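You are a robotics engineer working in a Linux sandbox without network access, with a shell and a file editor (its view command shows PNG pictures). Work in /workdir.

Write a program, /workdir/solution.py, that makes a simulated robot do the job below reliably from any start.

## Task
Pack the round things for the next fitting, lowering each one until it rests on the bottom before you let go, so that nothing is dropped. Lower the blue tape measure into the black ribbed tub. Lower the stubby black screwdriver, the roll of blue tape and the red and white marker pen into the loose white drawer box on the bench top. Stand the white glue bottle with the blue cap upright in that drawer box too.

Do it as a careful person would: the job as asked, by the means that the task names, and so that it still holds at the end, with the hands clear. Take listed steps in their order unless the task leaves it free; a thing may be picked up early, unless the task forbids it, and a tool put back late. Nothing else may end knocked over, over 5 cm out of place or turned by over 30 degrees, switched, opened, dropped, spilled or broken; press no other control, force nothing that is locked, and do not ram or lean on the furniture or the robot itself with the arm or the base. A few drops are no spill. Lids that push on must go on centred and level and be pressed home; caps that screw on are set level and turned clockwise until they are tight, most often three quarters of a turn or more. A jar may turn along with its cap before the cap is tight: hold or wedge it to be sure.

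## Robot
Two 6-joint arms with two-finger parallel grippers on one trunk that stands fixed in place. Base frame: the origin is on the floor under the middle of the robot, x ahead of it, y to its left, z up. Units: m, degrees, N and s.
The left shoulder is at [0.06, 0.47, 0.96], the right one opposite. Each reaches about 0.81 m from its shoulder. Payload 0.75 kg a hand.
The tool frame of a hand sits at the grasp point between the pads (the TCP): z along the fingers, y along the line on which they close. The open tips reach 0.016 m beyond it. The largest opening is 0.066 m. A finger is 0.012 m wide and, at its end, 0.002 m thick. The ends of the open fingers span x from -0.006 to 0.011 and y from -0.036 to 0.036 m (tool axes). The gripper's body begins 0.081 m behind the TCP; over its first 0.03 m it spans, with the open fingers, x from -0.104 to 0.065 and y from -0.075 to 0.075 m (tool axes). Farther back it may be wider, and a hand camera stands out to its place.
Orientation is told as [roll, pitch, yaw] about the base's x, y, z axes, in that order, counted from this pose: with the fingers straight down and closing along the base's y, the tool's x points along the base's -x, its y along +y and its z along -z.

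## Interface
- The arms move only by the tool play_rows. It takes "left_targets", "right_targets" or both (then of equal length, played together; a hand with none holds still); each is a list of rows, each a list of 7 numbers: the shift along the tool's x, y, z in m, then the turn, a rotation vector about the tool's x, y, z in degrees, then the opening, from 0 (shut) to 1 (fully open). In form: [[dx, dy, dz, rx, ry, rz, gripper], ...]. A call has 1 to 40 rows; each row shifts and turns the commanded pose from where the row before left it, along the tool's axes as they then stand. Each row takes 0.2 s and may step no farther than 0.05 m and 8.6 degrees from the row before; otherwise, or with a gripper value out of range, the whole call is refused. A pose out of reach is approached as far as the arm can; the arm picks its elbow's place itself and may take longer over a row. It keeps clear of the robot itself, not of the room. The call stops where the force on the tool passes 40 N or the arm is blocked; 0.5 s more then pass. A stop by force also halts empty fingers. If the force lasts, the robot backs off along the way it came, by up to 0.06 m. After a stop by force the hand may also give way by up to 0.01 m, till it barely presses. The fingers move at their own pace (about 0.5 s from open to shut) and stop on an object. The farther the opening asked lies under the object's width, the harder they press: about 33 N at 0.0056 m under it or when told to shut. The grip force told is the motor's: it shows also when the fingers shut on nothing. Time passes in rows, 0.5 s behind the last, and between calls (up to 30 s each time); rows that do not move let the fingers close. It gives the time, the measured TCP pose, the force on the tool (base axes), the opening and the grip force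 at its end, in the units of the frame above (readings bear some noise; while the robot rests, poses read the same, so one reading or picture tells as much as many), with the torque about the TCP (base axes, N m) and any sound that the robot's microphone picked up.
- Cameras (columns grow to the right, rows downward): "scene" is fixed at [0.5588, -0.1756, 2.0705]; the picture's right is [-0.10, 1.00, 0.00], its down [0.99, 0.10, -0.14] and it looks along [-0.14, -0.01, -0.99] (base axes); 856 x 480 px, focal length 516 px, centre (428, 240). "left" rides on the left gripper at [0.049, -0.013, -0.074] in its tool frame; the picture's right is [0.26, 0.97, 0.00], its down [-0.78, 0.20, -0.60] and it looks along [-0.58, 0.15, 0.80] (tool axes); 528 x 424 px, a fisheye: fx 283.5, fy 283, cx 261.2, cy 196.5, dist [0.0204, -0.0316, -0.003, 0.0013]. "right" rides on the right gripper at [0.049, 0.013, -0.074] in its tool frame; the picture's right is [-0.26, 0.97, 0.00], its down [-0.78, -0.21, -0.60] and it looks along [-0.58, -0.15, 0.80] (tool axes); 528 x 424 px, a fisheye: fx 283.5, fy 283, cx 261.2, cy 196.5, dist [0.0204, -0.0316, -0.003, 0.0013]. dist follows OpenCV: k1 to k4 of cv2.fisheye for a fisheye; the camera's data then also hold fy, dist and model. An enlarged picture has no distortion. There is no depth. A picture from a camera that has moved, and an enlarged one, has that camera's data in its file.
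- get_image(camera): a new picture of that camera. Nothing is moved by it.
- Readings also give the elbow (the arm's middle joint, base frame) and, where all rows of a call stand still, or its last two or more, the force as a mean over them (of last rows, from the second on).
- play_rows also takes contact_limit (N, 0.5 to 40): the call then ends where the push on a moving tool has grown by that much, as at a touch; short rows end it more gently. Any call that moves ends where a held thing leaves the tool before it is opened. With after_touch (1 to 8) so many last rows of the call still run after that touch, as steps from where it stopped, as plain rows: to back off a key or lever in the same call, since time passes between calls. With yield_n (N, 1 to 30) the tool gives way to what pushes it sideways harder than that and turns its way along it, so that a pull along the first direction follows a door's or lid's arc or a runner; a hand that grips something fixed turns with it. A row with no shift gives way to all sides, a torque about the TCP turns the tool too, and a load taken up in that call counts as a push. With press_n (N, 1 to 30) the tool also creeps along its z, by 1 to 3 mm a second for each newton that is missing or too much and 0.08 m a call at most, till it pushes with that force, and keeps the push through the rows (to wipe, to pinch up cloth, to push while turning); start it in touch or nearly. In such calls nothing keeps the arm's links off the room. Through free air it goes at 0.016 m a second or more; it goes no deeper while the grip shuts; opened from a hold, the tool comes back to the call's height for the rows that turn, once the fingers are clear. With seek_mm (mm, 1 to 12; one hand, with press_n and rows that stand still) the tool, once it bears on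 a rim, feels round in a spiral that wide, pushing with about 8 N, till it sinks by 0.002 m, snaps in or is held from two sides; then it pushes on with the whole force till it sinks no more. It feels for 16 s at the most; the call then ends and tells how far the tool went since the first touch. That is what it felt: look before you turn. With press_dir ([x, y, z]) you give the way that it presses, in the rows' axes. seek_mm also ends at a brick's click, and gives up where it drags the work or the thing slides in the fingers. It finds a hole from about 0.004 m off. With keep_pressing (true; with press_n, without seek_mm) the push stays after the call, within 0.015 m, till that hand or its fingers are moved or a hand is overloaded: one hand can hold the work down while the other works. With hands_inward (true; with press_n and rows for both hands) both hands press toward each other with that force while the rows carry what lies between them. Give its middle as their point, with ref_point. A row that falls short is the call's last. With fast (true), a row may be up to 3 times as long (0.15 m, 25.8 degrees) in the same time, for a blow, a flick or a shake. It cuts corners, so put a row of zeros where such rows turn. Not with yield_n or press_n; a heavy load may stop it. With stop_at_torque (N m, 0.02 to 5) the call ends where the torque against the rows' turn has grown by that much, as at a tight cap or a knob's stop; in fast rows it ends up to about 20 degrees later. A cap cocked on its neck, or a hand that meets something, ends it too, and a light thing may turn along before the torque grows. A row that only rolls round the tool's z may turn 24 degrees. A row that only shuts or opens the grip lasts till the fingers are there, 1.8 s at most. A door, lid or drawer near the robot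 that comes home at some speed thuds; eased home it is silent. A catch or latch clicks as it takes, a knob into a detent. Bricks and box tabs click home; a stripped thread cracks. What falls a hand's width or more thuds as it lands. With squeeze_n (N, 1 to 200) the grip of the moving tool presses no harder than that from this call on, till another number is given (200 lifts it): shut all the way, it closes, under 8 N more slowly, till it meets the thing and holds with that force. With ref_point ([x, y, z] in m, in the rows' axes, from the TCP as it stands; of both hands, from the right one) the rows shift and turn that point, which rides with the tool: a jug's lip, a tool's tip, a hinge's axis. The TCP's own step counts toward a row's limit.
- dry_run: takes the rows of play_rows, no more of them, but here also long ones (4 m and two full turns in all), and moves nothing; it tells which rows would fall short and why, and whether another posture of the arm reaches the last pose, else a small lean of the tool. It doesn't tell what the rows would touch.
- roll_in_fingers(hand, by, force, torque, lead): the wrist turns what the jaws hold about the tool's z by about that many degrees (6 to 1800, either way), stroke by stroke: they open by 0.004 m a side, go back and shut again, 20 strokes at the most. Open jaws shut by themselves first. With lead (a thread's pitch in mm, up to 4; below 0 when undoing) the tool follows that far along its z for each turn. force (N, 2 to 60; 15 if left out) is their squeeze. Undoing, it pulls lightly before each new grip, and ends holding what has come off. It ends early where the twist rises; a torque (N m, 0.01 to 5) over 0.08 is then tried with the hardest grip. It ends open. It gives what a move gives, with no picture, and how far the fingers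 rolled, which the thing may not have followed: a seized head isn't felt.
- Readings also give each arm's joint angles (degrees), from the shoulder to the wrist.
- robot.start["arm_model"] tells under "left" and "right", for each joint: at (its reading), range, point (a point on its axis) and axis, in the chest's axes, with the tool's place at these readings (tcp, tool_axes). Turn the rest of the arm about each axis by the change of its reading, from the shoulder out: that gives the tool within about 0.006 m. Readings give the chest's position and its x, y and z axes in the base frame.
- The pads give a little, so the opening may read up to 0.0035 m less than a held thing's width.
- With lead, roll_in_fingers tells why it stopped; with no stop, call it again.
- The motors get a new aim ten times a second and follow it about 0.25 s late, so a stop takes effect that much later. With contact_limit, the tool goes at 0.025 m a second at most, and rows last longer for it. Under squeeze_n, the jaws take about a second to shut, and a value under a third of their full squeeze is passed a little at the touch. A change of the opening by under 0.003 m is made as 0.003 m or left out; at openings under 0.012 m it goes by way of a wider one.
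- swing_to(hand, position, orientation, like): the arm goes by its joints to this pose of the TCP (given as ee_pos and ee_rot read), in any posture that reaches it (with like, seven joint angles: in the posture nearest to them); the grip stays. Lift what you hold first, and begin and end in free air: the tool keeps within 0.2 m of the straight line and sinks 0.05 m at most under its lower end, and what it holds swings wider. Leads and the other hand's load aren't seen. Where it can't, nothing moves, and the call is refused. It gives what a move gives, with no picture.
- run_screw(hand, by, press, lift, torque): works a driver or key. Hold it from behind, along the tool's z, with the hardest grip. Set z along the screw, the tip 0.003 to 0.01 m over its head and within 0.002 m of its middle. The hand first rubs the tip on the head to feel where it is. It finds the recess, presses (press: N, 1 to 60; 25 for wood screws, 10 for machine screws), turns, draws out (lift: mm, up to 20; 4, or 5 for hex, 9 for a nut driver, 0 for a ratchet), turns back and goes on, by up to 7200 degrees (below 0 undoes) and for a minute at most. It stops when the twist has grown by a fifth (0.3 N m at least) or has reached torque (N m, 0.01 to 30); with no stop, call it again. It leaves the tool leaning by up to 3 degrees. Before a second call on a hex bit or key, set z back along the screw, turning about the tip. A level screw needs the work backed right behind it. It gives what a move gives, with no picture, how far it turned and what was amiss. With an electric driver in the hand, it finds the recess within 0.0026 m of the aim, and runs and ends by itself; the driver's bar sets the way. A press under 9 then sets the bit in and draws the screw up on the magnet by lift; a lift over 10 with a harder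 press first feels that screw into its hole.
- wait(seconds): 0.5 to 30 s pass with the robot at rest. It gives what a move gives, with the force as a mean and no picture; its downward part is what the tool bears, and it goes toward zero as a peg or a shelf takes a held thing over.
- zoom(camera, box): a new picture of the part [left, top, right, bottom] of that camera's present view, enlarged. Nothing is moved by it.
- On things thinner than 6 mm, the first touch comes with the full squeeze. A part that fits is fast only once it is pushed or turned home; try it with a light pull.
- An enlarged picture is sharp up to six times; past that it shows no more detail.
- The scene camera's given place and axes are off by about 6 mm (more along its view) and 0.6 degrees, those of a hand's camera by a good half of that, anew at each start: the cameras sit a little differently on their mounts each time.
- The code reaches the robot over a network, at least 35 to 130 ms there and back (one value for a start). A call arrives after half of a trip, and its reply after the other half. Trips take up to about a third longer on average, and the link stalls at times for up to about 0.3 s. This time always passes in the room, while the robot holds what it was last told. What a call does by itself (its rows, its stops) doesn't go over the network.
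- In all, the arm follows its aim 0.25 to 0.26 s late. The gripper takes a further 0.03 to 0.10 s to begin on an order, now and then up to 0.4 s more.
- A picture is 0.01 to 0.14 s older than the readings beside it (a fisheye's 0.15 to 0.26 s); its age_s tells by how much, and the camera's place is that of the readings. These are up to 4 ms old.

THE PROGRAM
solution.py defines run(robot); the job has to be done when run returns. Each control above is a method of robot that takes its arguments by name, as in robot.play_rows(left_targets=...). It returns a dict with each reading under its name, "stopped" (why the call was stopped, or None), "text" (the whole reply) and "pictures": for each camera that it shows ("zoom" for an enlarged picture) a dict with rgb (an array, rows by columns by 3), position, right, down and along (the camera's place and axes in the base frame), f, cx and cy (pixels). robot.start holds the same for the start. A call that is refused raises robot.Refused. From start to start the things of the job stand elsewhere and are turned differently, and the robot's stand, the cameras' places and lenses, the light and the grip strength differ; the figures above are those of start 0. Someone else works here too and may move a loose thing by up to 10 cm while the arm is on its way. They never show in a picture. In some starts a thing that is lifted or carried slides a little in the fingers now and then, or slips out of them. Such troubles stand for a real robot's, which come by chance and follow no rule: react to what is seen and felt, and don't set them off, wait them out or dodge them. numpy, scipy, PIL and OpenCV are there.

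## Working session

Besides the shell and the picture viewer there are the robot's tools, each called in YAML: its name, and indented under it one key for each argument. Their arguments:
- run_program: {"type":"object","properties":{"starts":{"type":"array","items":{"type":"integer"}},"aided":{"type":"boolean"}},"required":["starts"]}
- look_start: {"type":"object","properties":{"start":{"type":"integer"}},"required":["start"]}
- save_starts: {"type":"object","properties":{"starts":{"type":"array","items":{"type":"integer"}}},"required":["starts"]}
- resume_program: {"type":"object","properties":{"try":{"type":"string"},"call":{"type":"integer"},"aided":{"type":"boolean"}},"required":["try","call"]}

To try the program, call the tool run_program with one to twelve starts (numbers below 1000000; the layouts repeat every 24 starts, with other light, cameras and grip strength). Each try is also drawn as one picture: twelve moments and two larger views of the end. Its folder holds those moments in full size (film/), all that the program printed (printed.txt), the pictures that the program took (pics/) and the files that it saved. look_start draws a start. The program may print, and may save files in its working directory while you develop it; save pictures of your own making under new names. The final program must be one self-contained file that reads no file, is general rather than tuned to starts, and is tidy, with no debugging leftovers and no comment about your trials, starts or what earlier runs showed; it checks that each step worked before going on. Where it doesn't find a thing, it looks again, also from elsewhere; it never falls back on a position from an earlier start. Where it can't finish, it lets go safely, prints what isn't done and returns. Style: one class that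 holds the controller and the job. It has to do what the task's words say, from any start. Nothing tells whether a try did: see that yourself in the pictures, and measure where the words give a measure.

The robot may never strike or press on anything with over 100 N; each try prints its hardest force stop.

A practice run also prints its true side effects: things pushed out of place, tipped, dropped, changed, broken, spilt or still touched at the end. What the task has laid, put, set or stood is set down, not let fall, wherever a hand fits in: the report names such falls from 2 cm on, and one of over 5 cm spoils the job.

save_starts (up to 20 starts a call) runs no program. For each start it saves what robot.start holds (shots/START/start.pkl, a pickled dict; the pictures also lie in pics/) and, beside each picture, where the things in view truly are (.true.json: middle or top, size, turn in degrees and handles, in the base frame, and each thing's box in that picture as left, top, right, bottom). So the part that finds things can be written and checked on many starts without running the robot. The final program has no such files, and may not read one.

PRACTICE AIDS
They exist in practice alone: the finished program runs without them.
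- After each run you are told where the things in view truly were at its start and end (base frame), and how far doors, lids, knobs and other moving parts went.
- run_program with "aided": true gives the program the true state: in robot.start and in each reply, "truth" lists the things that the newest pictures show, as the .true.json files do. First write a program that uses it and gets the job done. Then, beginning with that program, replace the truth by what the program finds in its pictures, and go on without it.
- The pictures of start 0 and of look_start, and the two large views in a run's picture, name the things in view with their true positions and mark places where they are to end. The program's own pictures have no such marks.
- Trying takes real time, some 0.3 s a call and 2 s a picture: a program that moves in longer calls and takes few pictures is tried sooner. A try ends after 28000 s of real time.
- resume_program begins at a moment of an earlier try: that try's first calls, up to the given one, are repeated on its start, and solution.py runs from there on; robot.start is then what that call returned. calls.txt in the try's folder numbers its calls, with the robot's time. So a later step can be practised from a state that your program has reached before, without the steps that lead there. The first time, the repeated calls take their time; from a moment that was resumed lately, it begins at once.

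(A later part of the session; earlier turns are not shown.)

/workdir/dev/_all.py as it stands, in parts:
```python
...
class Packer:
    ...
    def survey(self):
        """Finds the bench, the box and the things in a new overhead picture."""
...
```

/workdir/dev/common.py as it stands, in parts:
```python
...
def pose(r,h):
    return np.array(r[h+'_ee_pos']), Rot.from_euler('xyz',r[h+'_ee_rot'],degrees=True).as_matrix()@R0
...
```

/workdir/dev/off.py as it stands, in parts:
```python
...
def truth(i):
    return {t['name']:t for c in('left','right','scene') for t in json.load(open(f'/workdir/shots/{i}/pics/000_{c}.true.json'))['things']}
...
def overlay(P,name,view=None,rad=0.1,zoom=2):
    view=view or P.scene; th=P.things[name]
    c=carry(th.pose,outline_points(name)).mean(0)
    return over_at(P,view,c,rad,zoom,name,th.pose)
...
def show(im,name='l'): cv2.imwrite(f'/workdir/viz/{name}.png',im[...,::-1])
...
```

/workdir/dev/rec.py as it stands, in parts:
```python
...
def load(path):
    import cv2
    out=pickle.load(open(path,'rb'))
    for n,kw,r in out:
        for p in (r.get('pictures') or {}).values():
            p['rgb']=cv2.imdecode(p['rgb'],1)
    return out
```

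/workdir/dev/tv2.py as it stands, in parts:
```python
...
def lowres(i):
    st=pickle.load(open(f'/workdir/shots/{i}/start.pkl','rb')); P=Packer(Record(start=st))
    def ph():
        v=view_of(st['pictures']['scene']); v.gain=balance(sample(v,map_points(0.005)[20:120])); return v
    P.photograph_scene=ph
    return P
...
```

```bash
cd /workdir/dev; sed -n 1,300p p3_rest.py
```

```text
    def look_at(self, thing, view):
        """A close-up of the place where a thing is believed to be."""
        name = thing.name
        outline = carry(thing.pose, outline_points(name))
        middle = (outline.min(0) + outline.max(0)) / 2
        return self.close_up(view, middle, np.linalg.norm(outline - middle, axis=1).max() + 0.03, DARK in SHAPES[name].key[0])

    def is_bare(self, thing, view, share=0.3):
        """Whether the view shows bare ground over that share of where the thing is believed to be."""
        return appraise(self.look_at(thing, view), thing.name, thing.pose).bare > share

    def check_scene(self, arm, name):
        """Makes sure that all is still where it was surveyed; the named thing or container is seen from close by."""
        overhead = view_of(self.robot.get_image(camera="scene")["pictures"]["scene"])
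        overhead.gain = self.scene.gain
        moved = [other for other, thing in self.things.items() if other in SHAPES and self.is_bare(thing, overhead)]
        if box := self.find_box([overhead]):
            corners = lattice([-1, 1], [-1, 1], [0]) * [*BOX_HALF, 0]
            before, now = carry(self.things["box"].pose, corners), carry(box.pose, corners)
            if np.linalg.norm(before[:, None] - now, axis=-1).min(1).max() > 0.008:
                moved.append("box")
        view = self.photograph_from(arm)
        self.refine_calibration(arm, view)
        if name in SHAPES and self.is_bare(self.things[name], view, 0.2):
            moved.append(name)
        if moved:
            raise RuntimeError(f"the {moved[0]} is no longer where it was")

    # ---- calibrating

    def calibrate(self, arm):
        """Learns where the hand truly is, from pictures of the bench top taken in different postures."""
        views = [self.look_from(arm, lookout) for lookout in LOOKOUTS]
        gain = np.median([view.gain for view in views], 0)
        for view in views:
            view.gain = gain
        arm.tip_pixels = self.find_tips(arm, views)
        for search in (55, 25, 6):
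            for view in views:
                view.pose = self.camera_pose(arm, view.joints)
            arm.sightings = [sighting for view in views if (sighting := self.match_grain(view, search))]
            misfit = self.fit_arm(arm)
        if len(arm.sightings) < 3 or misfit > 0.0015:
            raise RuntimeError(f"the {arm.hand} hand's pictures don't match the bench top")
        arm.gain = gain

    def refine_calibration(self, arm, view):
        sighting = self.match_grain(view, 6)
        if sighting:
            arm.sightings.append(sighting)
            self.fit_arm(arm)
            view.pose = self.camera_pose(arm, view.joints)

    @staticmethod
    def find_tips(arm, views):
        """Pixels of the two fingertips: the corners of what stays dark in all the views."""
        brightest = np.max([cv2.GaussianBlur(view.rgb, (0, 0), 0.8).max(2) for view in views], 0)
        camera, tips = Record(**{**vars(views[0]), "pose": arm.mount}), []
        for corner in TIP_CORNERS:
            expected, beyond = project(camera, np.array([corner, corner + [0.001, -0.03 * corner[1], 0.001]]))
            left, top = (expected - 40).astype(int)
            window = brightest[top:top + 100, left:left + 80]
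            dark = (window < np.percentile(window, [5, 70]).mean()).astype(np.uint8)
            _, regions, sizes, _ = cv2.connectedComponentsWithStats(dark)
            finger = np.argwhere(regions == 1 + np.argmax(sizes[1:, cv2.CC_STAT_AREA]))[:, ::-1] + [left, top]
            tips.append(finger[np.argsort(finger @ (beyond - expected))[-3:]].mean(0))
        return Record(camera=camera, pixels=np.array(tips))

    def match_grain(self, view, search):
        """Rays of a hand camera, and the points of the bench top at which their patches of wood grain are found."""
        eye, half = view.pose[:3, 3], 28 if search > 10 else 18
        reach = int(min(0.35, 1.6 * (eye[2] - BENCH)) * 1000)
        border = half + search
        middle = ((eye[:2] - MAP_CORNER) * 1000).astype(int)
        low, high = np.maximum(middle - reach, 0), np.minimum(middle + reach, self.bench_grain.shape)
        points = map_points(0.001)[low[0]:high[0], low[1]:high[1]]
        seen, wood = grain(sample(view, points))
        known = np.pad(self.bench_grain, border)[low[0]:, low[1]:]
        believed, found = [], []
        for i, j in itertools.product(*(range(half, size - half, half) for size in seen.shape)):
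            patch = np.s_[i - half:i + half, j - half:j + half]
            if wood[patch].mean() > 0.6:
                scores = cv2.matchTemplate(known[i:i + 2 * border, j:j + 2 * border], seen[patch], cv2.TM_CCORR_NORMED)
                _, top, _, (column, row) = cv2.minMaxLoc(scores)
                if top > 0.2 and 0 < min(row, column) and max(row, column) < 2 * search:
                    slopes = scores[row - 1:row + 2, column], scores[row, column - 1:column + 2]
                    fraction = [(a - c) / (2 * (a - 2 * b + c) - 1e-9) for a, b, c in slopes]
                    believed.append(points[i, j])
                    found.append(points[i, j, :2] + (np.array([row, column]) + fraction - search) / 1000)
        if len(found) < 20:
            return None
        believed, found = np.array(believed), np.array(found)
        agree = cv2.findHomography(believed[:, :2], found, cv2.RANSAC, 0.003 if search > 10 else 0.0012)[1].ravel() > 0
        if agree.sum() < max(20, 0.4 * len(agree)):
            return None
        return Record(joints=view.joints, rays=(believed[agree] - eye) @ view.pose[:3, :3], points=found[agree])

    def fit_arm(self, arm):
        """Fits the errors of joints, camera mount, shoulder and scale to all sightings; gives the typical misfit."""
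        spread = np.array([0.02, 0.01, 0.01, 0.05, 0.05, 0.05] + [0.005] * 3 + [0.006] * 3 + [0.015, 0.015, 0.002, 0.007])

        def adopt(errors):
            arm.errors, e = errors, errors * spread
            arm.offsets = e[:6]
            eye = arm.mount[:3, 3]
            arm.mount_error = pose_from(eye + e[6:9], Rotation.from_rotvec(e[9:12]).as_matrix()) @ shift(*-eye)
            arm.true = Record(shoulder=arm.read.shoulder + e[12:15], links=arm.read.links * (1 + e[15]))

        def misses():
            cameras = self.camera_pose(arm, np.reshape([sighting.joints for sighting in arm.sightings], (-1, 6)))
            for camera, sighting in zip(cameras, arm.sightings):
                rays = sighting.rays @ camera[:3, :3].T
                yield (camera[:2, 3] + rays[:, :2] * (BENCH - camera[2, 3]) / rays[:, 2:] - sighting.points).ravel()

        def residuals(errors):
            adopt(errors)
            arm.tip_pixels.camera.pose = arm.mount_error @ arm.mount
            tips = project(arm.tip_pixels.camera, TIP_CORNERS) - arm.tip_pixels.pixels
            bench = [2 * np.arcsinh(miss / 0.001) / np.sqrt(len(miss)) * 3 for miss in misses()]
            return np.concatenate([errors, np.arcsinh(tips.ravel() / 2) * 2, *bench])

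        adopt(least_squares(residuals, arm.errors).x)
        return np.median([np.median(np.abs(miss)) for miss in misses()] or [np.inf])

    # ---- moving

    def read_tool(self, hand):
        """The tool's pose as the motors read it."""
        rotation = Rotation.from_euler("xyz", self.reading[f"{hand}_ee_rot"], degrees=True).as_matrix()
        return pose_from(self.reading[f"{hand}_ee_pos"], rotation) @ pointing_down()

    def joints(self, arm):
        return inverse(arm.read, self.read_tool(arm.hand))

    def tool(self, arm):
        """The tool's true pose."""
        return forward(arm.true, self.joints(arm) + arm.offsets)

    def play(self, arm, commands, openings, **options):
        """Sends the hand through the commanded poses, one a row."""
        steps = np.linalg.inv(np.concatenate([[arm.command], commands[:-1]])) @ commands
        rows = np.column_stack([steps[:, :3, 3], Rotation.from_matrix(steps[:, :3, :3]).as_rotvec(degrees=True),
                                np.broadcast_to(openings, len(steps)) / FULL_OPENING])
        for first in range(0, len(rows), 40):
            self.reading = self.robot.play_rows(**{f"{arm.hand}_targets": rows[first:first + 40].tolist()}, **options)
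            arm.command = commands[first:first + 40][-1]
            if stop := self.reading["stopped"]:
                arm.command, arm.adrift = self.read_tool(arm.hand), True
                self.reading = self.robot.wait(seconds=1)
                self.check_hold(arm)
                raise RuntimeError(stop)
        self.check_hold(arm)

    def anchor(self, arm):
        """Rows count from the commanded pose, which is unknown at first and after a stop. This sets it, in free air."""
        hand, now = arm.hand, self.reading
        arm.command = self.read_tool(hand)
        self.reading = self.robot.swing_to(hand=hand, position=now[f"{hand}_ee_pos"], orientation=now[f"{hand}_ee_rot"],
                                           like=now[f"{hand}_joint angles"])
        arm.adrift = False

    def move(self, arm, goal, pace, extra_lead=0):
        """Goes the direct way to a true tool pose by at most pace a row, leading each joint by as much as it trails.

        Gives the angles by which the joints have missed.
        """
        path = inverse(arm.true, sweep(arm.true, self.tool(arm), goal)) - arm.offsets
        commands = [inverse(arm.read, arm.command)]
        lead = commands[0] - self.joints(arm)
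        for joints, step in zip(path[1:], np.diff(path, axis=0)):
            lead = lead + np.clip(trailing(joints, step) + extra_lead - lead, -10 * np.abs(step), 10 * np.abs(step))
            commands.append(joints + lead)
        poses = forward(arm.read, commands)
        turns = Rotation.from_matrix((np.linalg.inv(poses[:-1]) @ poses[1:])[:, :3, :3]).magnitude()
        rows = np.maximum(np.linalg.norm(np.diff(poses[:, :3, 3], axis=0), axis=1) / pace, turns / (7 * DEG))
        progress = np.concatenate([[0], np.cumsum(rows + 1e-6)])
        ticks = np.linspace(0, progress[-1], int(progress[-1]) + 2)[1:].tolist() + [progress[-1]]
        rows = np.stack([np.interp(ticks, progress, angles) for angles in np.transpose(commands)], 1)
        self.play(arm, forward(arm.read, rows), arm.opening)
        return path[-1] - self.joints(arm)

    def descend(self, arm, goal, heights):
        """Comes straight down to these heights over the goal, making up at each for the miss at the one before."""
        extra_lead = np.zeros(6)
        for height in heights:
            extra_lead += 0.7 * self.move(arm, shift(z=height) @ goal, SLOW if height > 0.02 else CREEP, extra_lead)
            miss = (self.tool(arm) - shift(z=height) @ goal)[:3, 3]
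            if miss[2] > 0.009 or np.linalg.norm(miss[:2]) > 0.006 + 0.1 * height:
                raise RuntimeError(f"something is in the way of the {arm.hand} hand")

    def travel(self, arm, goal, opening=None):
        """Goes up, across and down to a pose, at the lowest height that clears everything."""
        start, terrain, options = self.tool(arm), self.terrain(), []
        body = self.body_points(arm.held, max(opening or 0, self.reading[f"{arm.hand}_width"]))
        for height in np.arange(0.88, 1.19, 0.015):
            up, over = (shift(z=max(height - pose[2, 3], 0)) @ pose for pose in (start, goal))
            across = sweep(arm.true, up, over)
            joints = inverse(arm.true, across)
            overreach = np.maximum(JOINT_LOW - joints, joints - JOINT_HIGH).max()
            gap = clearance(terrain, self.swept_points(arm, across, body) - [0, 0, SLIDE if arm.held else 0]).min()
            options.append((max(0.03 - gap, 0) + max(overreach - 4 * DEG, 0) * 0.1, gap, up, over))
            if options[-1][0] == 0:
                break
        _, gap, up, over = min(options, key=lambda option: option[0])
        if gap < 0.008:
            raise RuntimeError(f"there is no clear way for the {arm.hand} hand")
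        if up[2, 3] > start[2, 3] + 0.003:
            self.move(arm, up, MODERATE)
        if arm.adrift:
            self.anchor(arm)
        arm.opening = opening or arm.opening
        self.move(arm, over, FAST)
        if over[2, 3] > goal[2, 3] + 0.003:
            self.move(arm, goal, MODERATE)

    def park(self, arm):
        """Withdraws the hand from the bench, out of the overhead camera's way; a held thing stays upright."""
        azimuth = -SIDE[arm.hand] * 65 * DEG
        attitude = pointing_down()
        if arm.held:
            attitude = SHAPES[arm.held.name].rests[0] @ np.linalg.inv(arm.held.pose)
            attitude = turn(2, np.pi - heading(attitude)) @ pose_from([0, 0, 0], attitude[:3, :3])
        goal = shift(*arm.true.shoulder) @ turn(2, azimuth) @ shift(0.245, 0, 0.38) @ attitude @ shift(z=arm.true.links[2])
        if np.linalg.norm((goal - self.tool(arm))[:3, 3]) > 0.05:
            self.travel(arm, goal)

    def set_opening(self, arm, opening, rows=3, **options):
        openings = np.linspace(self.reading[f"{arm.hand}_width"], opening, rows + 1)[1:].clip(0, FULL_OPENING)
        arm.opening = opening
        self.play(arm, np.array([arm.command] * (rows + 2)), np.append(openings, [opening] * 2), **options)

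    def holder_of(self, name):
        return next((arm for arm in self.arms.values() if arm.held and arm.held.name == name), None)

    def check_hold(self, arm):
        if arm.held and self.reading[f"{arm.hand}_width"] < 0.5 * arm.held.width:
            name, arm.held = arm.held.name, None
            raise RuntimeError(f"the {name} has slipped out of the fingers")

    # ---- planning

    def terrain(self, without=None):
        """Map of the heights of all that stands in the way, and of how high a point must be to keep each of the GAPS."""
        points = map_points()
        x, y = points[..., 0], points[..., 1]
        layers = [(x < PLATFORM_FRONT) * PLATFORM_TOP, self.clutter * (BENCH + CLUTTER_HEIGHT),
                  (carry(np.linalg.inv(self.bench_corner), points)[..., 1] > WALL_GAP) * 3.0]
        layers += [(np.hypot(x - arm.true.shoulder[0], y - arm.true.shoulder[1]) < 0.085) * 1.0 for arm in self.arms.values()]
        for name, thing in self.things.items():
            local = carry(np.linalg.inv(thing.pose), points)[..., :2]
            if name == "box":
                outside = self.depth_in_box(points) < 0
                for half, height in ((BOX_HALF, BOX_HEIGHT), (BOX_HALF + [BOX_RUNNER, 0], BOX_HEIGHT / 2)):
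                    layers.append((np.abs(local) < half).all(-1) * outside * (BENCH + height))
            elif name == "tub":
                radius = np.linalg.norm(local, axis=-1)
                wall = BENCH + np.interp(radius, [TUB_INNER, TUB_RIM], [TUB_FLOOR, TUB_HEIGHT])
                layers.append((radius > TUB_INNER) * (radius < TUB_RADIUS) * wall)
            elif name != without:
                for *_, part in SHAPES[name].parts:
                    part = carry(thing.pose, part)
                    layers.append(np.zeros(x.shape))
                    fill(layers[-1], (part[:, 1::-1] - MAP_CORNER[::-1]) / CELL, part[:, 2].max())
        heights = np.max(layers, 0).astype(np.float32)
        return Record(heights=heights, ceilings=np.dstack([cv2.dilate(heights, disc(gap)) + gap for gap in GAPS]))

    @staticmethod
    def body_points(held, opening):
        """Points on the hand and on its load, in the tool frame."""
        load = [carry(held.pose, outline_points(held.name))] if held else []
        return np.vstack([HAND_POINTS, *finger_points(opening), *load])

    @staticmethod
    def swept_points(arm, tools, body):
        """For each tool pose, the points of the body and of the forearm."""
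        joints = inverse(arm.true, tools)
        elbow = (shift(*arm.true.shoulder) @ turn(2, joints[..., 0]) @ turn(1, joints[..., 1])
                 @ shift(z=arm.true.links[0]) @ turn(1, joints[..., 2]))
        forearm = lattice([-0.035, 0.035], [-0.035, 0.035], np.linspace(-0.03, 0.26, 8))
        return np.concatenate([carry(tools, body), carry(elbow, forearm)], -2)

    def reach_costs(self, arm, tools, body, hover, terrain, least_gap=0.006):
        """What it costs to come straight down to each tool pose, in comfort of the joints and in room for the body."""
        joints = inverse(arm.true, tools)
        costs = crowding(np.minimum(joints - JOINT_LOW, JOINT_HIGH - joints), 0, JOINT_COMFORT).sum(1)
        gaps = np.full(len(tools), GAPS[-1])
        for height in (0, hover / 2, hover):
            alive = np.flatnonzero(np.isfinite(costs) & (gaps >= least_gap))
            for batch in np.array_split(alive, len(alive) // 500 + 1):
                poses = lean_into_reach(arm.true, shift(z=height) @ tools[batch])
                joints = inverse(arm.true, poses)
                possible = ((joints >= JOINT_LOW) & (joints <= JOINT_HIGH)).all(1)
                gaps[batch] = np.minimum(gaps[batch], possible * clearance(terrain, self.swept_points(arm, poses, body)))
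        return costs + 2 * crowding(gaps, least_gap, 0.022) + 1000 * np.maximum(0.006 - gaps, 0)

    def best_pick(self, arm, grip, terrain):
        """The best tool pose and opening for taking a thing with that grip, using the thing's symmetry.

        For a thing that has had to wait, the fingers may pass closer to it and to its neighbours.
```

```bash
cd /workdir/dev; sed -n 300,562p p3_rest.py
```

```text
        For a thing that has had to wait, the fingers may pass closer to it and to its neighbours.
        """
        if self.holder_of(grip.name):
            in_hand = arm.held and np.allclose(arm.held.pose, grip.pose)
            return Record(cost=0 if in_hand else np.inf, opening=self.let_go_opening(grip), grip=grip)
        if self.things[grip.name].support == FLOOR["tub"]:                  # how it lies in there can't be seen
            return Record(cost=np.inf, opening=FULL_OPENING, grip=grip)
        thing, spins = self.things[grip.name], np.array([0] if grip.name == "tape measure" else [0, -10, 10, -20, 20])
        poses, costs = thing.pose @ turn(0, spins * DEG), (spins / 14) ** 2
        if SHAPES[grip.name].round:
            poses, costs = thing.pose @ turn(2, np.arange(36) * 10 * DEG), np.zeros(36)
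        options, snug = [], self.delays[grip.name] > 2
        for play, extra in [(0.022, 0), (0.014, 0.6)] + [(0.008, 3)] * snug:
            opening = min(grip.width + play, FULL_OPENING)
            tools = poses @ np.linalg.inv(grip.pose)
            too_low = np.maximum(thing.support + 0.002 - carry(tools, np.vstack(finger_points(opening)))[..., 2].min(1), 0)
            tools = shift(z=too_low) @ tools
            body = self.body_points(None, opening)
            total = costs + extra + self.reach_costs(arm, tools, body, HOVER["pick"], terrain, 0.002 if snug else 0.006)
            total += crowding(carry(tools, HAND_POINTS)[..., 2].min(1) - thing.support, 0.008, 0.015) + too_low / 0.005
            total[(too_low > 0.008) | (np.abs(tools[:, 2, 1]) > 0.4) | (thing.way > 0 and grip.width < 0.04)] = np.inf
            index = total.argmin()
            options.append(Record(cost=total[index], tool=tools[index], opening=opening, grip=grip))
        return min(options, key=lambda option: option.cost)

    def resting_places(self, name, destination, terrain):
        """Poses in which the thing could be left in the tub, in the box or on the bench, and their costs."""
        free = terrain.heights == 0
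        if destination == "tub":
            places = carry(self.things["tub"].pose, lattice([0], [0], [TUB_FLOOR]))
        elif destination == "box":
            places = carry(self.things["box"].pose, lattice(np.arange(-18, 19) * 0.012, np.arange(-11, 12) * 0.012, [BOX_FLOOR]))
        else:
            places = lattice(np.arange(0.22, 0.56, 0.012), np.arange(-0.45, 0.5, 0.012), [BENCH])
            places = places[self.depth_in_box(places) < 0]
            free &= self.bench_margin(map_points()) > 0
            if "tub" in self.things:
                places = places[np.linalg.norm((places - self.things["tub"].pose[:3, 3])[:, :2], axis=1) > TUB_RADIUS]
        poses = (shift(*places.T)[:, None] @ turn(2, np.arange(24) * 15 * DEG) @ SHAPES[name].rests[0]).reshape(-1, 4, 4)
        room = cv2.distanceTransform(free.astype(np.uint8), cv2.DIST_L2, 5) * CELL
        gaps = room[cells_of(carry(poses, outline_points(name)))].min(1)
        least, ample = {"tub": (0.002, 0.004), "box": (0.01, 0.03), "bench": (0.012, 0.05)}[destination]
        costs = 2 * crowding(gaps, least, ample)
        return poses[np.isfinite(costs)], costs[np.isfinite(costs)]

    def place_costs(self, arm, grip, poses, destination, terrain):
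        """What it costs to set a thing that is held with that grip down at each of the poses."""
        body = self.body_points(grip, self.let_go_opening(grip))
        return self.reach_costs(arm, poses @ np.linalg.inv(grip.pose), body, HOVER[destination], terrain)

    @staticmethod
    def let_go_opening(grip):
        return min(grip.width + 0.014, FULL_OPENING)

    def ways_to_pack(self, name):
        """The thing's resting poses in its container, and for each arm and grip the pick and the cost of each pose."""
        terrain = self.terrain(without=name)
        poses, room = self.resting_places(name, JOB[name], terrain)
        ways = []
        for arm in self.arms.values():
            for grip in grips_on(name, spare=self.delays[name] > 0):
                pick = self.best_pick(arm, grip, terrain)
                costs = grip.cost + room + self.place_costs(arm, grip, poses, JOB[name], terrain)
                ways.append(Record(arm=arm, grip=grip, pick=pick, costs=costs))
        return poses, ways

    def spread_of_ways(self, name):
        """The cheapest ways to pack a thing, well spread over its container: costs, poses and lowest points of each."""
        poses, ways = self.ways_to_pack(name)
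        costs = np.array([way.costs + min(way.pick.cost, 2 * RELAY_COST) for way in ways])
        order = np.argsort(costs.min(0))[:np.isfinite(costs.min(0)).sum()]
        bins = np.column_stack([poses[order, :2, 3] // 0.024, heading(poses[order]) // (60 * DEG)])
        chosen = order[np.sort(np.unique(bins, axis=0, return_index=True)[1])][:120]
        points = np.zeros((len(chosen), 90, 3))
        for row, index in enumerate(chosen):
            grip = ways[costs[:, index].argmin()].grip
            body = carry(poses[index] @ np.linalg.inv(grip.pose), self.body_points(grip, self.let_go_opening(grip)))
            points[row] = body[np.argsort(body[:, 2])[:180:2]]
        return Record(name=name, costs=costs.min(0)[chosen], poses=poses[chosen], points=points)

    def hindrance(self, name, poses):
        """For each resting pose of a thing, the least that the next two things for the same container will cost."""
        later = [other for other in self.waiting() if other != name and JOB[other] == JOB[name] and other in self.things]
        later = [spread for spread in map(self.spread_of_ways, later[:2]) if len(spread.costs)]
        if not later or not len(poses):
            return np.zeros(len(poses))
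        costs = [spread.costs + 2 * crowding(gaps_to(name, poses, spread.points), 0.012, 0.028) for spread in later]
        if len(later) == 2:
            clashes = 2 * crowding(gaps_to(later[0].name, later[0].poses, later[1].points), 0.012, 0.028)
            costs[0] += np.transpose([np.minimum((costs[1] + clash).min(1), 15) for clash in clashes])
        return np.minimum(costs[0].min(1), 30)

    def plan(self, name):
        """A move that packs the thing, or else one that lays it where it can be taken anew and packed."""
        poses, ways = self.ways_to_pack(name)
        useful = np.isfinite([way.costs for way in ways]).any(0)
        if not useful.any():
            raise RuntimeError(f"there is no room within reach for the {name}")
        hindrance = np.zeros(len(poses))
        hindrance[useful] = self.hindrance(name, poses[useful])
        for way in ways:
            index = np.argmin(way.costs + hindrance)
            way.pose, way.destination, way.onward = poses[index], JOB[name], way.costs[index] + hindrance[index]
            way.cost = way.pick.cost + way.onward
        best = min(ways, key=lambda way: way.cost)
        penalty = RELAY_COST * (1 + self.relays[name])
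        promising = [way for way in ways if way.onward + penalty < best.cost]
        if promising:
            relay = self.plan_relay(name, [way for way in ways if np.isfinite(way.pick.cost)], promising)
            best = relay if relay and relay.cost + penalty < best.cost else best
        if np.isinf(best.cost):
            raise RuntimeError(f"the {name} can't be reached")
        return best

    def plan_relay(self, name, first_ways, second_ways):
        """The best move, by one of the first ways, to a spot on the bench from which one of the second ways goes on.

        The second pick must have room to spare, as the thing won't come to lie exactly as planned. The longer the
        thing has had to wait, the less is asked.
        """
        terrain = self.terrain(without=name)
        poses, room = self.resting_places(name, "bench", terrain)
        onward = np.full(len(poses), np.inf)
        for way in sorted(second_ways, key=lambda way: way.onward)[:12]:
            body = self.body_points(None, way.pick.opening)
            costs = self.reach_costs(way.arm, poses @ np.linalg.inv(way.grip.pose), body, HOVER["pick"], terrain)
            costs[costs > 1 + 0.7 * self.delays[name]] = np.inf
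            onward = np.minimum(onward, room + costs + way.onward)
        order = np.argsort(onward)[:min(np.isfinite(onward).sum(), 3000)]
        moves = []
        for way in first_ways if len(order) else []:
            costs = way.pick.cost + way.grip.cost + onward[order] + self.place_costs(way.arm, way.grip, poses[order], "bench", terrain)
            moves.append(Record(arm=way.arm, pick=way.pick, pose=poses[order[costs.argmin()]], destination="bench", cost=costs.min()))
        return min(moves, key=lambda move: move.cost, default=None)

    def plan_retreat(self, arm):
        """A move that leaves the held thing on a free spot of the bench."""
        terrain = self.terrain()
        poses, costs = self.resting_places(arm.held.name, "bench", terrain)
        costs += self.place_costs(arm, arm.held, poses, "bench", terrain)
        pose = poses[costs.argmin()] if np.isfinite(costs).any() else arm.held.origin
        return Record(arm=arm, pose=pose, destination="bench")

    # ---- handling

    def pick_up(self, arm, pick):
        """Comes down over a thing, makes sure that it is between the fingers, grips it and lifts it."""
        name = pick.grip.name
        self.travel(arm, shift(z=HOVER["pick"]) @ pick.tool, pick.opening)
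        self.check_scene(arm, name)
        self.descend(arm, pick.tool, (0.048, 0.025, 0.01, 0))
        if self.is_bare(self.things[name], self.photograph_from(arm), 0.2):
            raise RuntimeError(f"the {name} is no longer where it was")
        squeeze, width = SHAPES[name].squeeze, pick.grip.width
        self.set_opening(arm, 0, rows=5, squeeze_n=squeeze)
        for _ in range(8):
            if self.reading[f"{arm.hand}_grip_force"] < 0.6 * squeeze:
                self.play(arm, np.array([arm.command] * 3), 0)
        if abs(self.reading[f"{arm.hand}_width"] - width) > min(0.007, 0.6 * width):
            self.set_opening(arm, pick.opening)
            raise RuntimeError(f"the fingers haven't closed on the {name} as they should")
        arm.held = Record(**vars(pick.grip), origin=self.things.pop(name).pose)
        self.lowered.discard(name)
        self.move(arm, shift(z=0.03) @ pick.tool, SLOW)

    def put_down(self, arm, pose, destination):
        """Takes the held thing over its resting place, lowers it until it rests, lets go and draws back."""
        held, above = arm.held, HOVER[destination]
        goal = pose @ np.linalg.inv(held.pose)
        self.travel(arm, shift(z=above) @ goal)
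        if self.tries[held.name] <= MOST_TRIES:                             # a thing that is given up goes by feel alone
            self.check_scene(arm, destination)
            self.descend(arm, goal, np.linspace(above, 0.03, 4)[1:])
        self.lower_until_resting(arm, goal)
        arm.held = None
        self.set_opening(arm, self.let_go_opening(held), rows=4)
        self.things[held.name] = Record(name=held.name, pose=pose, way=0, support=FLOOR[destination])
        if destination == "bench":
            self.relays[held.name] += 1
        else:
            self.lowered.add(held.name)
        self.move(arm, shift(z=0.04) @ goal, CREEP)
        self.move(arm, shift(z=above) @ goal, MODERATE)

    def lower_until_resting(self, arm, goal):
        """Steps down until the hand no longer follows, then takes the pressure off."""
        heights = [self.tool(arm)[2, 3] - goal[2, 3]] * 2
        aim = heights[-1]
        while True:
            aim -= 0.005 if aim > 0.01 else 0.003
            self.move(arm, shift(z=aim) @ goal, CREEP)
            heights.append(self.tool(arm)[2, 3] - goal[2, 3])
            if heights[-3] - heights[-1] < 0.002 and heights[-1] - aim > (0.008 if heights[-1] > 0.004 else 0.003):
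                break
            if heights[-1] < -0.012:
                raise RuntimeError(f"the {arm.held.name} doesn't come to rest")
        joints = self.joints(arm)
        slack = forward(arm.read, joints + (trailing(joints, 1) + trailing(joints, -1)) / 2)
        self.play(arm, np.array([slack] * 2), arm.opening)

    # ---- the job

    def is_packed(self, name):
        """Whether the thing has been set down in its container and is seen there, the bottle upright."""
        thing = self.things.get(name)
        return name in self.lowered and thing is not None and thing.support == FLOOR[JOB[name]] and thing.way == 0

    def waiting(self):
        """The things that are still to be tried, in the order of the steps.

        One for which there is no way yet falls back: first behind the others of its step, which may be in its way.
        """
        names = [name for name in JOB if self.holder_of(name) or not self.is_packed(name) and self.tries[name] < MOST_TRIES]
        return sorted(names, key=lambda name: (not self.holder_of(name), STEP[name] + self.delays[name] // 2 / 2))

    def take_stock(self):
        """Withdraws the hands and surveys the bench. The first time, the arms are then calibrated."""
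        for arm in self.arms.values():
            self.park(arm)
        self.survey()
        for arm in self.arms.values():
            if arm.gain is None:
                self.calibrate(arm)
                self.park(arm)

    def advance(self, name):
        """Makes the next move for one thing: into its container, or to a spot from which it can get there."""
        self.tries[name] += 1
        holder = self.holder_of(name)
        if self.tries[name] > MOST_TRIES:
            move = self.plan_retreat(holder)
        else:
            try:
                for needed in ("box", JOB[name]) + (() if holder else (name,)):
                    if needed not in self.things:
                        self.search(needed)
                if self.is_packed(name):
                    return
                move = self.plan(name)
            except RuntimeError:
                self.delays[name] += 1
                raise
        if not holder:
            self.pick_up(move.arm, move.pick)
        self.put_down(move.arm, move.pose, move.destination)

    def run(self):
        """Packs the things in their order; after every move, and after every trouble, all is surveyed anew."""
        for _ in range(len(JOB) * (MOST_TRIES + 3)):
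            try:
                self.take_stock()
                if not self.waiting():
                    break
                self.advance(self.waiting()[0])
            except (RuntimeError, self.robot.Refused) as trouble:
                print(f"Trouble: {trouble}")
        for name, container in JOB.items():
            if not self.is_packed(name):
                print(f"Not done: the {name} has not been set down in the {container}.")


def run(robot):
    Packer(robot).run()
```

```bash
cd /workdir/dev; cat tail_dev.py; echo ------; cat rec.py; echo ------; cat build.sh; echo -----; cat sm.sh; echo ----; cat tv2.py; echo ----; cat off.py; ls /workdir
```

```text
def run(robot):
    import sys, traceback, time, copy, pickle
    sys.path.insert(0,'/workdir/dev')
    from rec import Rec
    R=Rec(robot); P=Packer(R); marks=[]; lines=[]
    def note(*a): lines.append(f"[{len(R.log)} {P.reading.get('clock',0):.0f}s] "+' '.join(map(str,a)))
    def mark(kind,*extra):
        marks.append((len(R.log),kind,copy.deepcopy((P.arms,P.things)),np.packbits(P.clutter),P.bench_corner,dict((k,v) for k,v in P.reading.items() if k!='pictures'),extra))
    def wrap_(name,before=None,after=None):
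        f=getattr(P,name)
        def g(*a,**k):
            if before: before(*a,**k)
            try: r=f(*a,**k)
            except RuntimeError as e:
                note('!!',name,e); raise
            if after: after(r,*a,**k)
            return r
        setattr(P,name,g)
    wrap_('survey',lambda *a:mark('survey'),lambda r,*a:note('survey',{n[:6]:round(float(getattr(t,'quality',0)),2) for n,t in P.things.items()}))
    wrap_('check_scene',lambda arm,name:mark('check',arm.hand,name))
    wrap_('plan',None,lambda r,name:note('plan',name,r.arm.hand,r.destination,'cost %.1f'%r.cost,'lean %.0f'%(np.arccos(-r.pick.tool[2,2])/DEG),np.round(r.pick.tool[:3,3],3),np.round(r.pose[:3,3],3)) if hasattr(r.pick,'tool') else note('plan held',name,r.destination))
    wrap_('pick_up',None,lambda r,arm,*a:note('picked',P.reading[arm.hand+'_width'],P.reading[arm.hand+'_grip_force']))
    wrap_('put_down'); wrap_('search',lambda n:note('!! search',n)); wrap_('park'); wrap_('calibrate')
    wrap_('descend',None,lambda r,arm,goal,hs:note('descended',np.round((P.tool(arm)-shift(z=hs[-1])@goal)[:3,3]*1e3,1),P.reading[arm.hand+'_wrist_force']))
    wrap_('set_opening',lambda arm,*a,**k:mark('grip',arm.hand,a))
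    wrap_('lower_until_resting',None,lambda r,arm,goal:note('rests',np.round((P.tool(arm)-goal)[:3,3]*1e3,1),P.reading[arm.hand+'_wrist_force']))
    import os
    if os.path.exists('/workdir/dev/inject.py'): exec(open('/workdir/dev/inject.py').read(),{**globals(),**locals()})
    try: P.run()
    except Exception: traceback.print_exc(file=sys.stdout)
    for i,(n,k,r) in enumerate(R.log):
        if r.get('stopped'): lines.append(f'[{i}] !! STOP '+r['stopped'][:200])
    R.save(); pickle.dump(marks,open('marks.pkl','wb')); open('notes.txt','w').write('\n'.join(lines)+'\n')
------
import pickle, time, traceback
class Rec:
    """dev only: proxy that logs calls and replies"""
    def __init__(s, robot):
        s._r=robot; s.start=robot.start; s.Refused=robot.Refused; s.log=[('start',{},robot.start)]
    def __getattr__(s,n):
        f=getattr(s._r,n)
        def g(**kw):
            r=f(**kw); s.log.append((n,kw,r)); return r
        return g
    def save(s):
        import cv2
        out=[]
        for n,kw,r in s.log:
            r=dict(r)
            if r.get('pictures'):
                r['pictures']={c:{**p,'rgb':cv2.imencode('.png',p['rgb'])[1]} for c,p in r['pictures'].items()}
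            out.append((n,kw,r))
        pickle.dump(out,open('log.pkl','wb'))
def load(path):
    import cv2
    out=pickle.load(open(path,'rb'))
    for n,kw,r in out:
        for p in (r.get('pictures') or {}).values():
            p['rgb']=cv2.imdecode(p['rgb'],1)
    return out
------
#!/bin/bash
cd /workdir/dev; cat p1_head.py p2_vision.py p3_rest.py $1 > ../solution.py; python -m py_compile ../solution.py
-----
#!/bin/bash
# summary of a batch: troubles, widths, touch-down heights
for d in $(ls -d /workdir/runs/$1_start* | sort -t t -k3 -V); do
python - $d <<'P'
import sys,re
d=sys.argv[1]; o=d.split('start')[-1]+':'
for l in open(d+'/notes.txt'):
    if ' plan ' in l and 'held' not in l and '!!' not in l: o+=' |'+re.search(r'plan (.*?) (left|right)',l)[1][:6:5]+('>b' if ' bench ' in l else '')
    elif 'picked' in l: o+=' w%.1f'%(float(l.split()[3])*1e3)
    elif 'rests' in l: o+=' z'+re.search(r'rests \[(.*?)\]',l)[1].split()[2]
    elif '!!' in l and not re.search('!! (descend|check_scene|lower_until)',l): o+=' '+l.strip().replace(' !!','')[:130]
print(o)
P
done
----
from off import *
from multiprocessing import Pool
cv2.setNumThreads(1)
def lowres(i):
    st=pickle.load(open(f'/workdir/shots/{i}/start.pkl','rb')); P=Packer(Record(start=st))
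    def ph():
        v=view_of(st['pictures']['scene']); v.gain=balance(sample(v,map_points(0.005)[20:120])); return v
    P.photograph_scene=ph
    return P
def arm_mask(P):
    """pixels hidden by arms"""
    m=np.zeros(P.scene.rgb.shape[:2],np.uint8)
    for arm in P.arms.values():
        t=P.read_tool(arm.hand); pts=P.swept_points(arm,t[None],P.body_points(None,0.066))[0]
        for u in project(P.scene,pts): cv2.circle(m,(int(u[0]),int(u[1])),8,1,-1)
    return m
def one(i):
    P=lowres(i); T=truth(i); t=time.time()
    try: P.survey()
    except RuntimeError as e: return i,str(e)
    if 'box' not in P.things: return i,'no box'
    m=arm_mask(P); out={'t':time.time()-t,'box':P.things['box'].quality}
    for n in SHAPES:
        if NM[n] not in T: continue
        c=np.array(T[NM[n]]['centre']); pose=shift(c[0],c[1],BENCH)@turn(2,T[NM[n]]['yaw']*DEG)@SHAPES[n].rests[0]
        u=project(P.scene,carry(pose,outline_points(n))).astype(int); hid=m[u[:,1].clip(0,479),u[:,0].clip(0,855)].mean()
        near=lambda th: th.way==0 and np.linalg.norm(th.pose[:2,3]-c[:2])<0.04
        good=max([th.quality for th in P.candidates if th.name==n and near(th)],default=0)
        bad=max([th.quality for th in P.candidates if th.name==n and not near(th)],default=0)
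        res='ok' if n in P.things and near(P.things[n]) else 'WRONG' if n in P.things else 'miss'
        out[n]=(res,good,bad,hid,pose)
    return i,out
if __name__=='__main__':
    ids=list(map(int,sys.argv[1:])) or range(100,200)
    R=dict(Pool(2).map(one,ids)); pickle.dump(R,open('cache/tv2.pkl','wb'))
    for i,o in R.items():
        if isinstance(o,str): print(i,o)
    R={i:o for i,o in R.items() if not isinstance(o,str)}
    print('time',np.mean([o['t'] for o in R.values()]),'box',np.sort([o['box'] for o in R.values()])[:5].round(2))
    for n in SHAPES:
        vis=[(i,*o[n]) for i,o in R.items() if n in o and o[n][3]<0.05]
        print(n,len(vis),'good pct',np.percentile([v[2] for v in vis],[0,5,50]).round(2),'bad pct',np.percentile([o[n][2] for o in R.values() if n in o],[50,95,100]).round(2),
          'fails',[(v[0],v[1],round(float(v[2]),2)) for v in vis if v[1]!='ok'],'wrong while hidden',[i for i,o in R.items() if n in o and o[n][3]>=0.05 and o[n][0]=='WRONG'])
----
"""offline helpers"""
import sys,pickle,json,time,glob,os
sys.path.insert(0,'/workdir/dev')
from rec import load
SRC=''.join(open('/workdir/dev/'+f).read() for f in ('p1_head.py','p2_vision.py','p3_rest.py'))
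exec(compile(SRC,'/workdir/dev/_all.py','exec')); open('/workdir/dev/_all.py','w').write(SRC)
NM={'box':'drawer box','tub':'ribbed tub','tape measure':'tape measure','screwdriver':'stubby screwdriver','tape roll':'masking tape','marker':'marker pen','glue bottle':'glue bottle'}
PAL=np.array([[255,0,255],[200,150,90],[255,255,255],[0,0,0],[0,0,255],[255,0,0]],np.uint8)
class Fake:
    def __init__(s,log):
        s.start=log[0][2]; s.z=[r for n,k,r in log if n=='zoom']; s.i=0
    def zoom(s,**k):
        s.i+=1; return s.z[(s.i-1)%len(s.z)]
def truth(i):
    return {t['name']:t for c in('left','right','scene') for t in json.load(open(f'/workdir/shots/{i}/pics/000_{c}.true.json'))['things']}
def packer(i):
    log=load(sorted(glob.glob(f'/workdir/runs/00[678]_start{i}/log.pkl'))[-1])
    return Packer(Fake(log)),log
def overlay(P,name,view=None,rad=0.1,zoom=2):
    view=view or P.scene; th=P.things[name]
    c=carry(th.pose,outline_points(name)).mean(0)
    return over_at(P,view,c,rad,zoom,name,th.pose)
def over_at(P,view,c,rad,zoom,name=None,pose=None):
    near=P.close_up(view,c,rad,name and DARK in SHAPES[name].key[0]); size=int(rad*1000); eye=view.pose[:3,3]
    down,right=(np.mgrid[:2*size,:2*size]-size)/near.focal
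    rays=np.stack([right,down,np.ones_like(down)],-1)@near.pose[:3,:3].T
    rgb=np.clip(sample(view,eye+rays),0,255).astype(np.uint8); L=PAL[near.labels]
    out=[]
    for im in (rgb,L):
        im=cv2.resize(im,None,fx=zoom,fy=zoom,interpolation=cv2.INTER_NEAREST)
        if name:
            for *_,pts in SHAPES[name].parts:
                h=cv2.convexHull(np.round((project(near,carry(pose,pts))+.5)*zoom-.5).astype(np.int32)); cv2.polylines(im,[h],True,(0,255,0),1)
        out.append(im)
    return out
def grid(ims,n):
    ims=ims+[ims[0]*0]*(-len(ims)%n)
    return np.vstack([np.hstack(ims[k:k+n]) for k in range(0,len(ims),n)])
def show(im,name='l'): cv2.imwrite(f'/workdir/viz/{name}.png',im[...,::-1])
def calibrated(i):
    """Packer with survey and calibration from the log; cached. Returns P, views by hand"""
    P,log=packer(i); P.survey(); views={}
    f=f'/workdir/dev/cache/cal{i}.pkl'
    imgs={h:[r for n,k,r in log if n=='get_image' and k['camera']==h] for h in SIDE}
    for h,arm in P.arms.items():
        it=iter(imgs[h]); P.robot.get_image=lambda camera: next(it)
    if os.path.exists(f): P.arms=pickle.load(open(f,'rb'))
    else:
        tr=P.travel; P.travel=lambda *a,**k:None
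        for h,arm in P.arms.items():
            it=iter(imgs[h]); P.robot.get_image=lambda camera: next(it); P.calibrate(arm)
        del P.travel; os.makedirs('/workdir/dev/cache',exist_ok=True); pickle.dump(P.arms,open(f,'wb'))
    for h,arm in P.arms.items():
        it=iter(imgs[h]); P.robot.get_image=lambda camera: next(it)
        views[h]=[P.photograph_from(arm) for _ in imgs[h]]
    return P,views
def to_scene(P,T):
    ns=[n for n in ('box','tape roll','marker','glue bottle','screwdriver') if n in P.things and np.linalg.norm(P.things[n].pose[:2,3]-T[NM[n]]['centre'][:2])<0.04]
    A=np.array([P.things[n].pose[:2,3] for n in ns]); B=np.array([T[NM[n]]['centre'][:2] for n in ns])
    M,_=cv2.estimateAffinePartial2D(B,A,method=cv2.LMEDS)
    return lambda n: shift(*(M@[*T[NM[n]]['centre'][:2],1]),BENCH)@turn(2,T[NM[n]]['yaw']*DEG+np.arctan2(M[1,0],M[0,0]))
__pycache__
dev
pics
runs
shots
solution.py
start0
viz
```

```bash
cd /workdir/dev; mv inject.py inject.off; cat > q216.py <<'E'
from tv2 import *
P=lowres(216); T=truth(216); P.survey()
print(T['glue bottle'])
for th in P.candidates:
    if th.name=='glue bottle': print(th.way, th.pose[:3,3].round(3), round(th.quality,2), round(th.seen,2))
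print(P.things['glue bottle'].pose.round(3))
c=np.array(T['glue bottle']['centre'])
ims=overlay(P,'glue bottle',rad=0.14,zoom=2)
show(np.hstack(ims),'q216')
E
python q216.py
```

```text
{'name': 'glue bottle', 'centre': [0.523, 0.384, 0.902], 'size': [0.056, 0.056, 0.164], 'yaw': -99.0, 'tilt': 0, 'foot_top_z': [0.82, 0.984], 'box': [651, 143, 693, 189]}
0 [0.526 0.365 0.82 ] 0.69 1.0
1 [0.505 0.603 0.848] 0.42 1.0
1 [0.54  0.317 0.848] 0.71 0.91
1 [0.226 0.264 0.848] 0.4 1.0
1 [0.501 0.229 0.848] 0.38 0.92
1 [0.372 0.154 0.848] 0.35 1.0
1 [0.507 0.386 0.848] 0.35 0.95
1 [0.276 0.458 0.848] 0.26 1.0
1 [0.312 0.169 0.848] 0.17 1.0
1 [0.475 0.201 0.848] 0.16 0.89
1 [0.41  0.446 0.848] 0.21 1.0
[[-0.    -0.97  -0.244  0.54 ]
 [ 0.    -0.244  0.97   0.317]
 [-1.     0.     0.     0.848]
 [ 0.     0.     0.     1.   ]]
```

View /workdir/viz/q216.png

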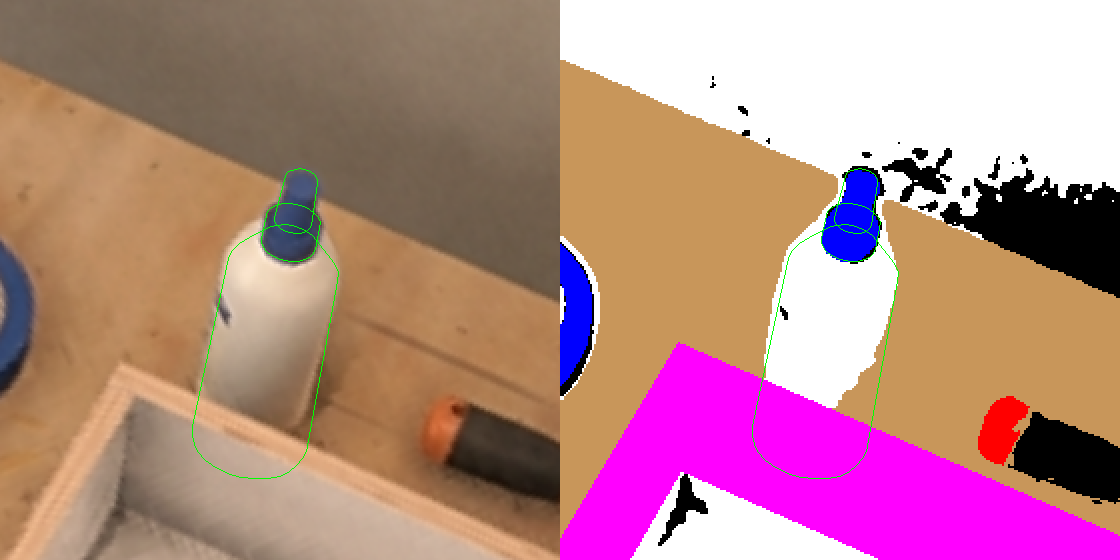

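```bash
cd /workdir/dev; ls inject* ; python - <<'E'
import pickle,numpy as np
R=pickle.load(open('cache/tv2.pkl','rb'))
m=sorted((round(o['glue bottle'][1]-o['glue bottle'][2],2),i,i%24,round(o['glue bottle'][3],2)) for i,o in R.items() if not isinstance(o,str) and 'glue bottle' in o and o['glue bottle'][3]<0.05)
print(m[:20])
for n in ('tub','tape measure','screwdriver','tape roll','marker'):
    m=sorted((round(float(o[n][1]-o[n][2]),2),i,i%24) for i,o in R.items() if not isinstance(o,str) and n in o and o[n][3]<0.05)
    print(n,m[:8])
E
cat tv3.py; cat mkset.py; grep -l "glue" /workdir/runs/025*/notes.txt | head -30
```

```text
inject.off
[(np.float64(-0.02), 216, 0, np.float64(0.0)), (np.float64(0.05), 327, 15, np.float64(0.0)), (np.float64(0.07), 253, 13, np.float64(0.0)), (np.float64(0.09), 238, 22, np.float64(0.0)), (np.float64(0.12), 318, 6, np.float64(0.0)), (np.float64(0.13), 264, 0, np.float64(0.0)), (np.float64(0.13), 325, 13, np.float64(0.0)), (np.float64(0.14), 231, 15, np.float64(0.0)), (np.float64(0.14), 288, 0, np.float64(0.0)), (np.float64(0.14), 297, 9, np.float64(0.0)), (np.float64(0.15), 291, 3, np.float64(0.0)), (np.float64(0.15), 339, 3, np.float64(0.0)), (np.float64(0.15), 359, 23, np.float64(0.0)), (np.float64(0.16), 208, 16, np.float64(0.0)), (np.float64(0.16), 268, 4, np.float64(0.0)), (np.float64(0.16), 316, 4, np.float64(0.0)), (np.float64(0.17), 202, 10, np.float64(0.0)), (np.float64(0.17), 237, 21, np.float64(0.0)), (np.float64(0.17), 310, 22, np.float64(0.0)), (np.float64(0.17), 347, 11, np.float64(0.0))]
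tub [(0.09, 270, 6), (0.46, 334, 22), (0.47, 310, 22), (0.54, 230, 14), (0.56, 317, 5), (0.6, 312, 0), (0.61, 264, 0), (0.62, 243, 3)]
tape measure [(0.06, 228, 12), (0.06, 300, 12), (0.06, 346, 10), (0.07, 207, 15), (0.1, 257, 17), (0.1, 332, 20), (0.11, 247, 7), (0.12, 285, 21)]
screwdriver [(0.02, 300, 12), (0.06, 340, 4), (0.08, 355, 19), (0.09, 346, 10), (0.1, 336, 0), (0.13, 256, 16), (0.13, 276, 12), (0.14, 274, 10)]
tape roll [(0.72, 233, 17), (0.78, 323, 11), (0.79, 202, 10), (0.79, 266, 2), (0.79, 357, 21), (0.8, 283, 19), (0.8, 284, 20), (0.8, 315, 3)]
marker [(0.28, 231, 15), (0.28, 306, 18), (0.28, 311, 23), (0.29, 347, 11), (0.3, 251, 11), (0.31, 299, 11), (0.31, 327, 15), (0.32, 354, 18)]
"""survey on every logged mosaic"""
from off import *
from multiprocessing import Pool
cv2.setNumThreads(1)
def packer_at(f,prior=False):
    d=pickle.load(open(f,'rb')); d0=d if d['start'] else pickle.load(open(f[:f.rindex('_')]+'_0.pkl','rb'))
    P=Packer(Record(start=d0['start'])); P.arms=d['arms']
    P.bench_corner=P.find_bench(label(sample(d0['view'],map_points()))); P.bench_grain=0
    P.photograph_scene=lambda:d['view']
    if prior: P.things=d['things']
    return P,d
def one(f):
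    P,d=packer_at(f); T=d['T']; t=time.time(); P.survey(); out={'t':time.time()-t}
    if 'box' not in P.things: return f,'no box'
    out['box']=P.things['box'].quality; ts=to_scene(P,T)
    for n in SHAPES:
        if NM[n] not in T or P.holder_of(n): continue
        pose=ts(n); pose=shift(z=T[NM[n]]['foot_top_z'][0]-BENCH)@pose@SHAPES[n].rests[0]
        near=lambda th: th.way==0 and np.linalg.norm((th.pose-pose)[:2,3])<0.02
        good=max([th.quality for th in P.candidates if th.name==n and near(th)],default=0)
        bad=max([th.quality for th in P.candidates if th.name==n and not near(th)],default=0)
        res='ok' if n in P.things and near(P.things[n]) else 'WRONG' if n in P.things else 'miss'
        intub=n=='tape measure' and abs(pose[2,3]-0.824)<0.002
        err=(np.linalg.norm((P.things[n].pose-pose)[:2,3])*1e3,0 if SHAPES[n].round else abs(wrap(2*(heading(P.things[n].pose)-heading(pose))))/2/DEG) if res=='ok' and not intub else (0,0)
        out[n]=(res,1 if intub else good,bad,err,pose,getattr(P.things.get(n),'seen',1))
    return f,out
if __name__=='__main__':
    fs=sorted(glob.glob('cache/sv/'+(sys.argv[1] if sys.argv[1:] else '*')+'.pkl'))
    R=dict(Pool(2).map(one,fs)); pickle.dump(R,open('cache/tv3.pkl','wb')); sh=lambda f:f[9:-4].replace('start','')
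    for i,o in R.items():
        if isinstance(o,str): print(i,o)
    R={i:o for i,o in R.items() if not isinstance(o,str)}
    print(len(R),'time',np.mean([o['t'] for o in R.values()]),'box',np.sort([o['box'] for o in R.values()])[:5].round(2))
    for n in SHAPES:
        vis=[(sh(i),*o[n]) for i,o in R.items() if n in o]
        print(n,'good',np.percentile([v[2] for v in vis],[0,5,50]).round(2),'bad',np.percentile([v[3] for v in vis],[50,95,100]).round(2),
          'err',np.percentile([v[4] for v in vis],[90,100],axis=0).T.round(1).tolist(),'fails',[(v[0],v[1],round(float(v[2]),2)) for v in vis if v[1]!='ok'],
          'seen',np.sort([v[6] for v in vis])[:3].round(2),'weakest',min(vis,key=lambda v:v[2])[0],'baddest',max(vis,key=lambda v:v[3])[0],'worst',max(vis,key=lambda v:v[4])[0])
"""collect every logged survey: mosaic view, truth, what the program believed before"""
from mk import *
os.makedirs('cache/sv',exist_ok=True)
for d in sorted(glob.glob('/workdir/runs/0[1-9][0-9]_start*')):
    run=os.path.basename(d)
    if not os.path.exists(d+'/marks.pkl') or glob.glob(f'cache/sv/{run}_*'): continue
    log=load(d+'/log.pkl'); marks=pickle.load(open(d+'/marks.pkl','rb'))
    if not log[0][2].get('truth'): continue
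    P=Packer(Replay(log)); last=None; k=0
    for m in marks:
        if m[1]!='survey': continue
        T={}
        for i in range(m[0],m[0]+4): T.update(true_at(log,i))
        sig={n:tuple(np.round(t['centre'],2)) for n,t in T.items()}
        if sig==last: continue
        last=sig; P.robot.i=m[0]; v=P.photograph_scene()
        st={**log[0][2]}; 
        pickle.dump(dict(view=v,T=T,arms=m[2][0],things=m[2][1],start=st if k==0 else None,index=m[0]),open(f'cache/sv/{run}_{k}.pkl','wb')); k+=1
    print(run,k,end='; ')
/workdir/runs/025_start1/notes.txt
/workdir/runs/025_start3/notes.txt
/workdir/runs/025_start5/notes.txt
/workdir/runs/025_start8/notes.txt
/workdir/runs/025_start9/notes.txt
```

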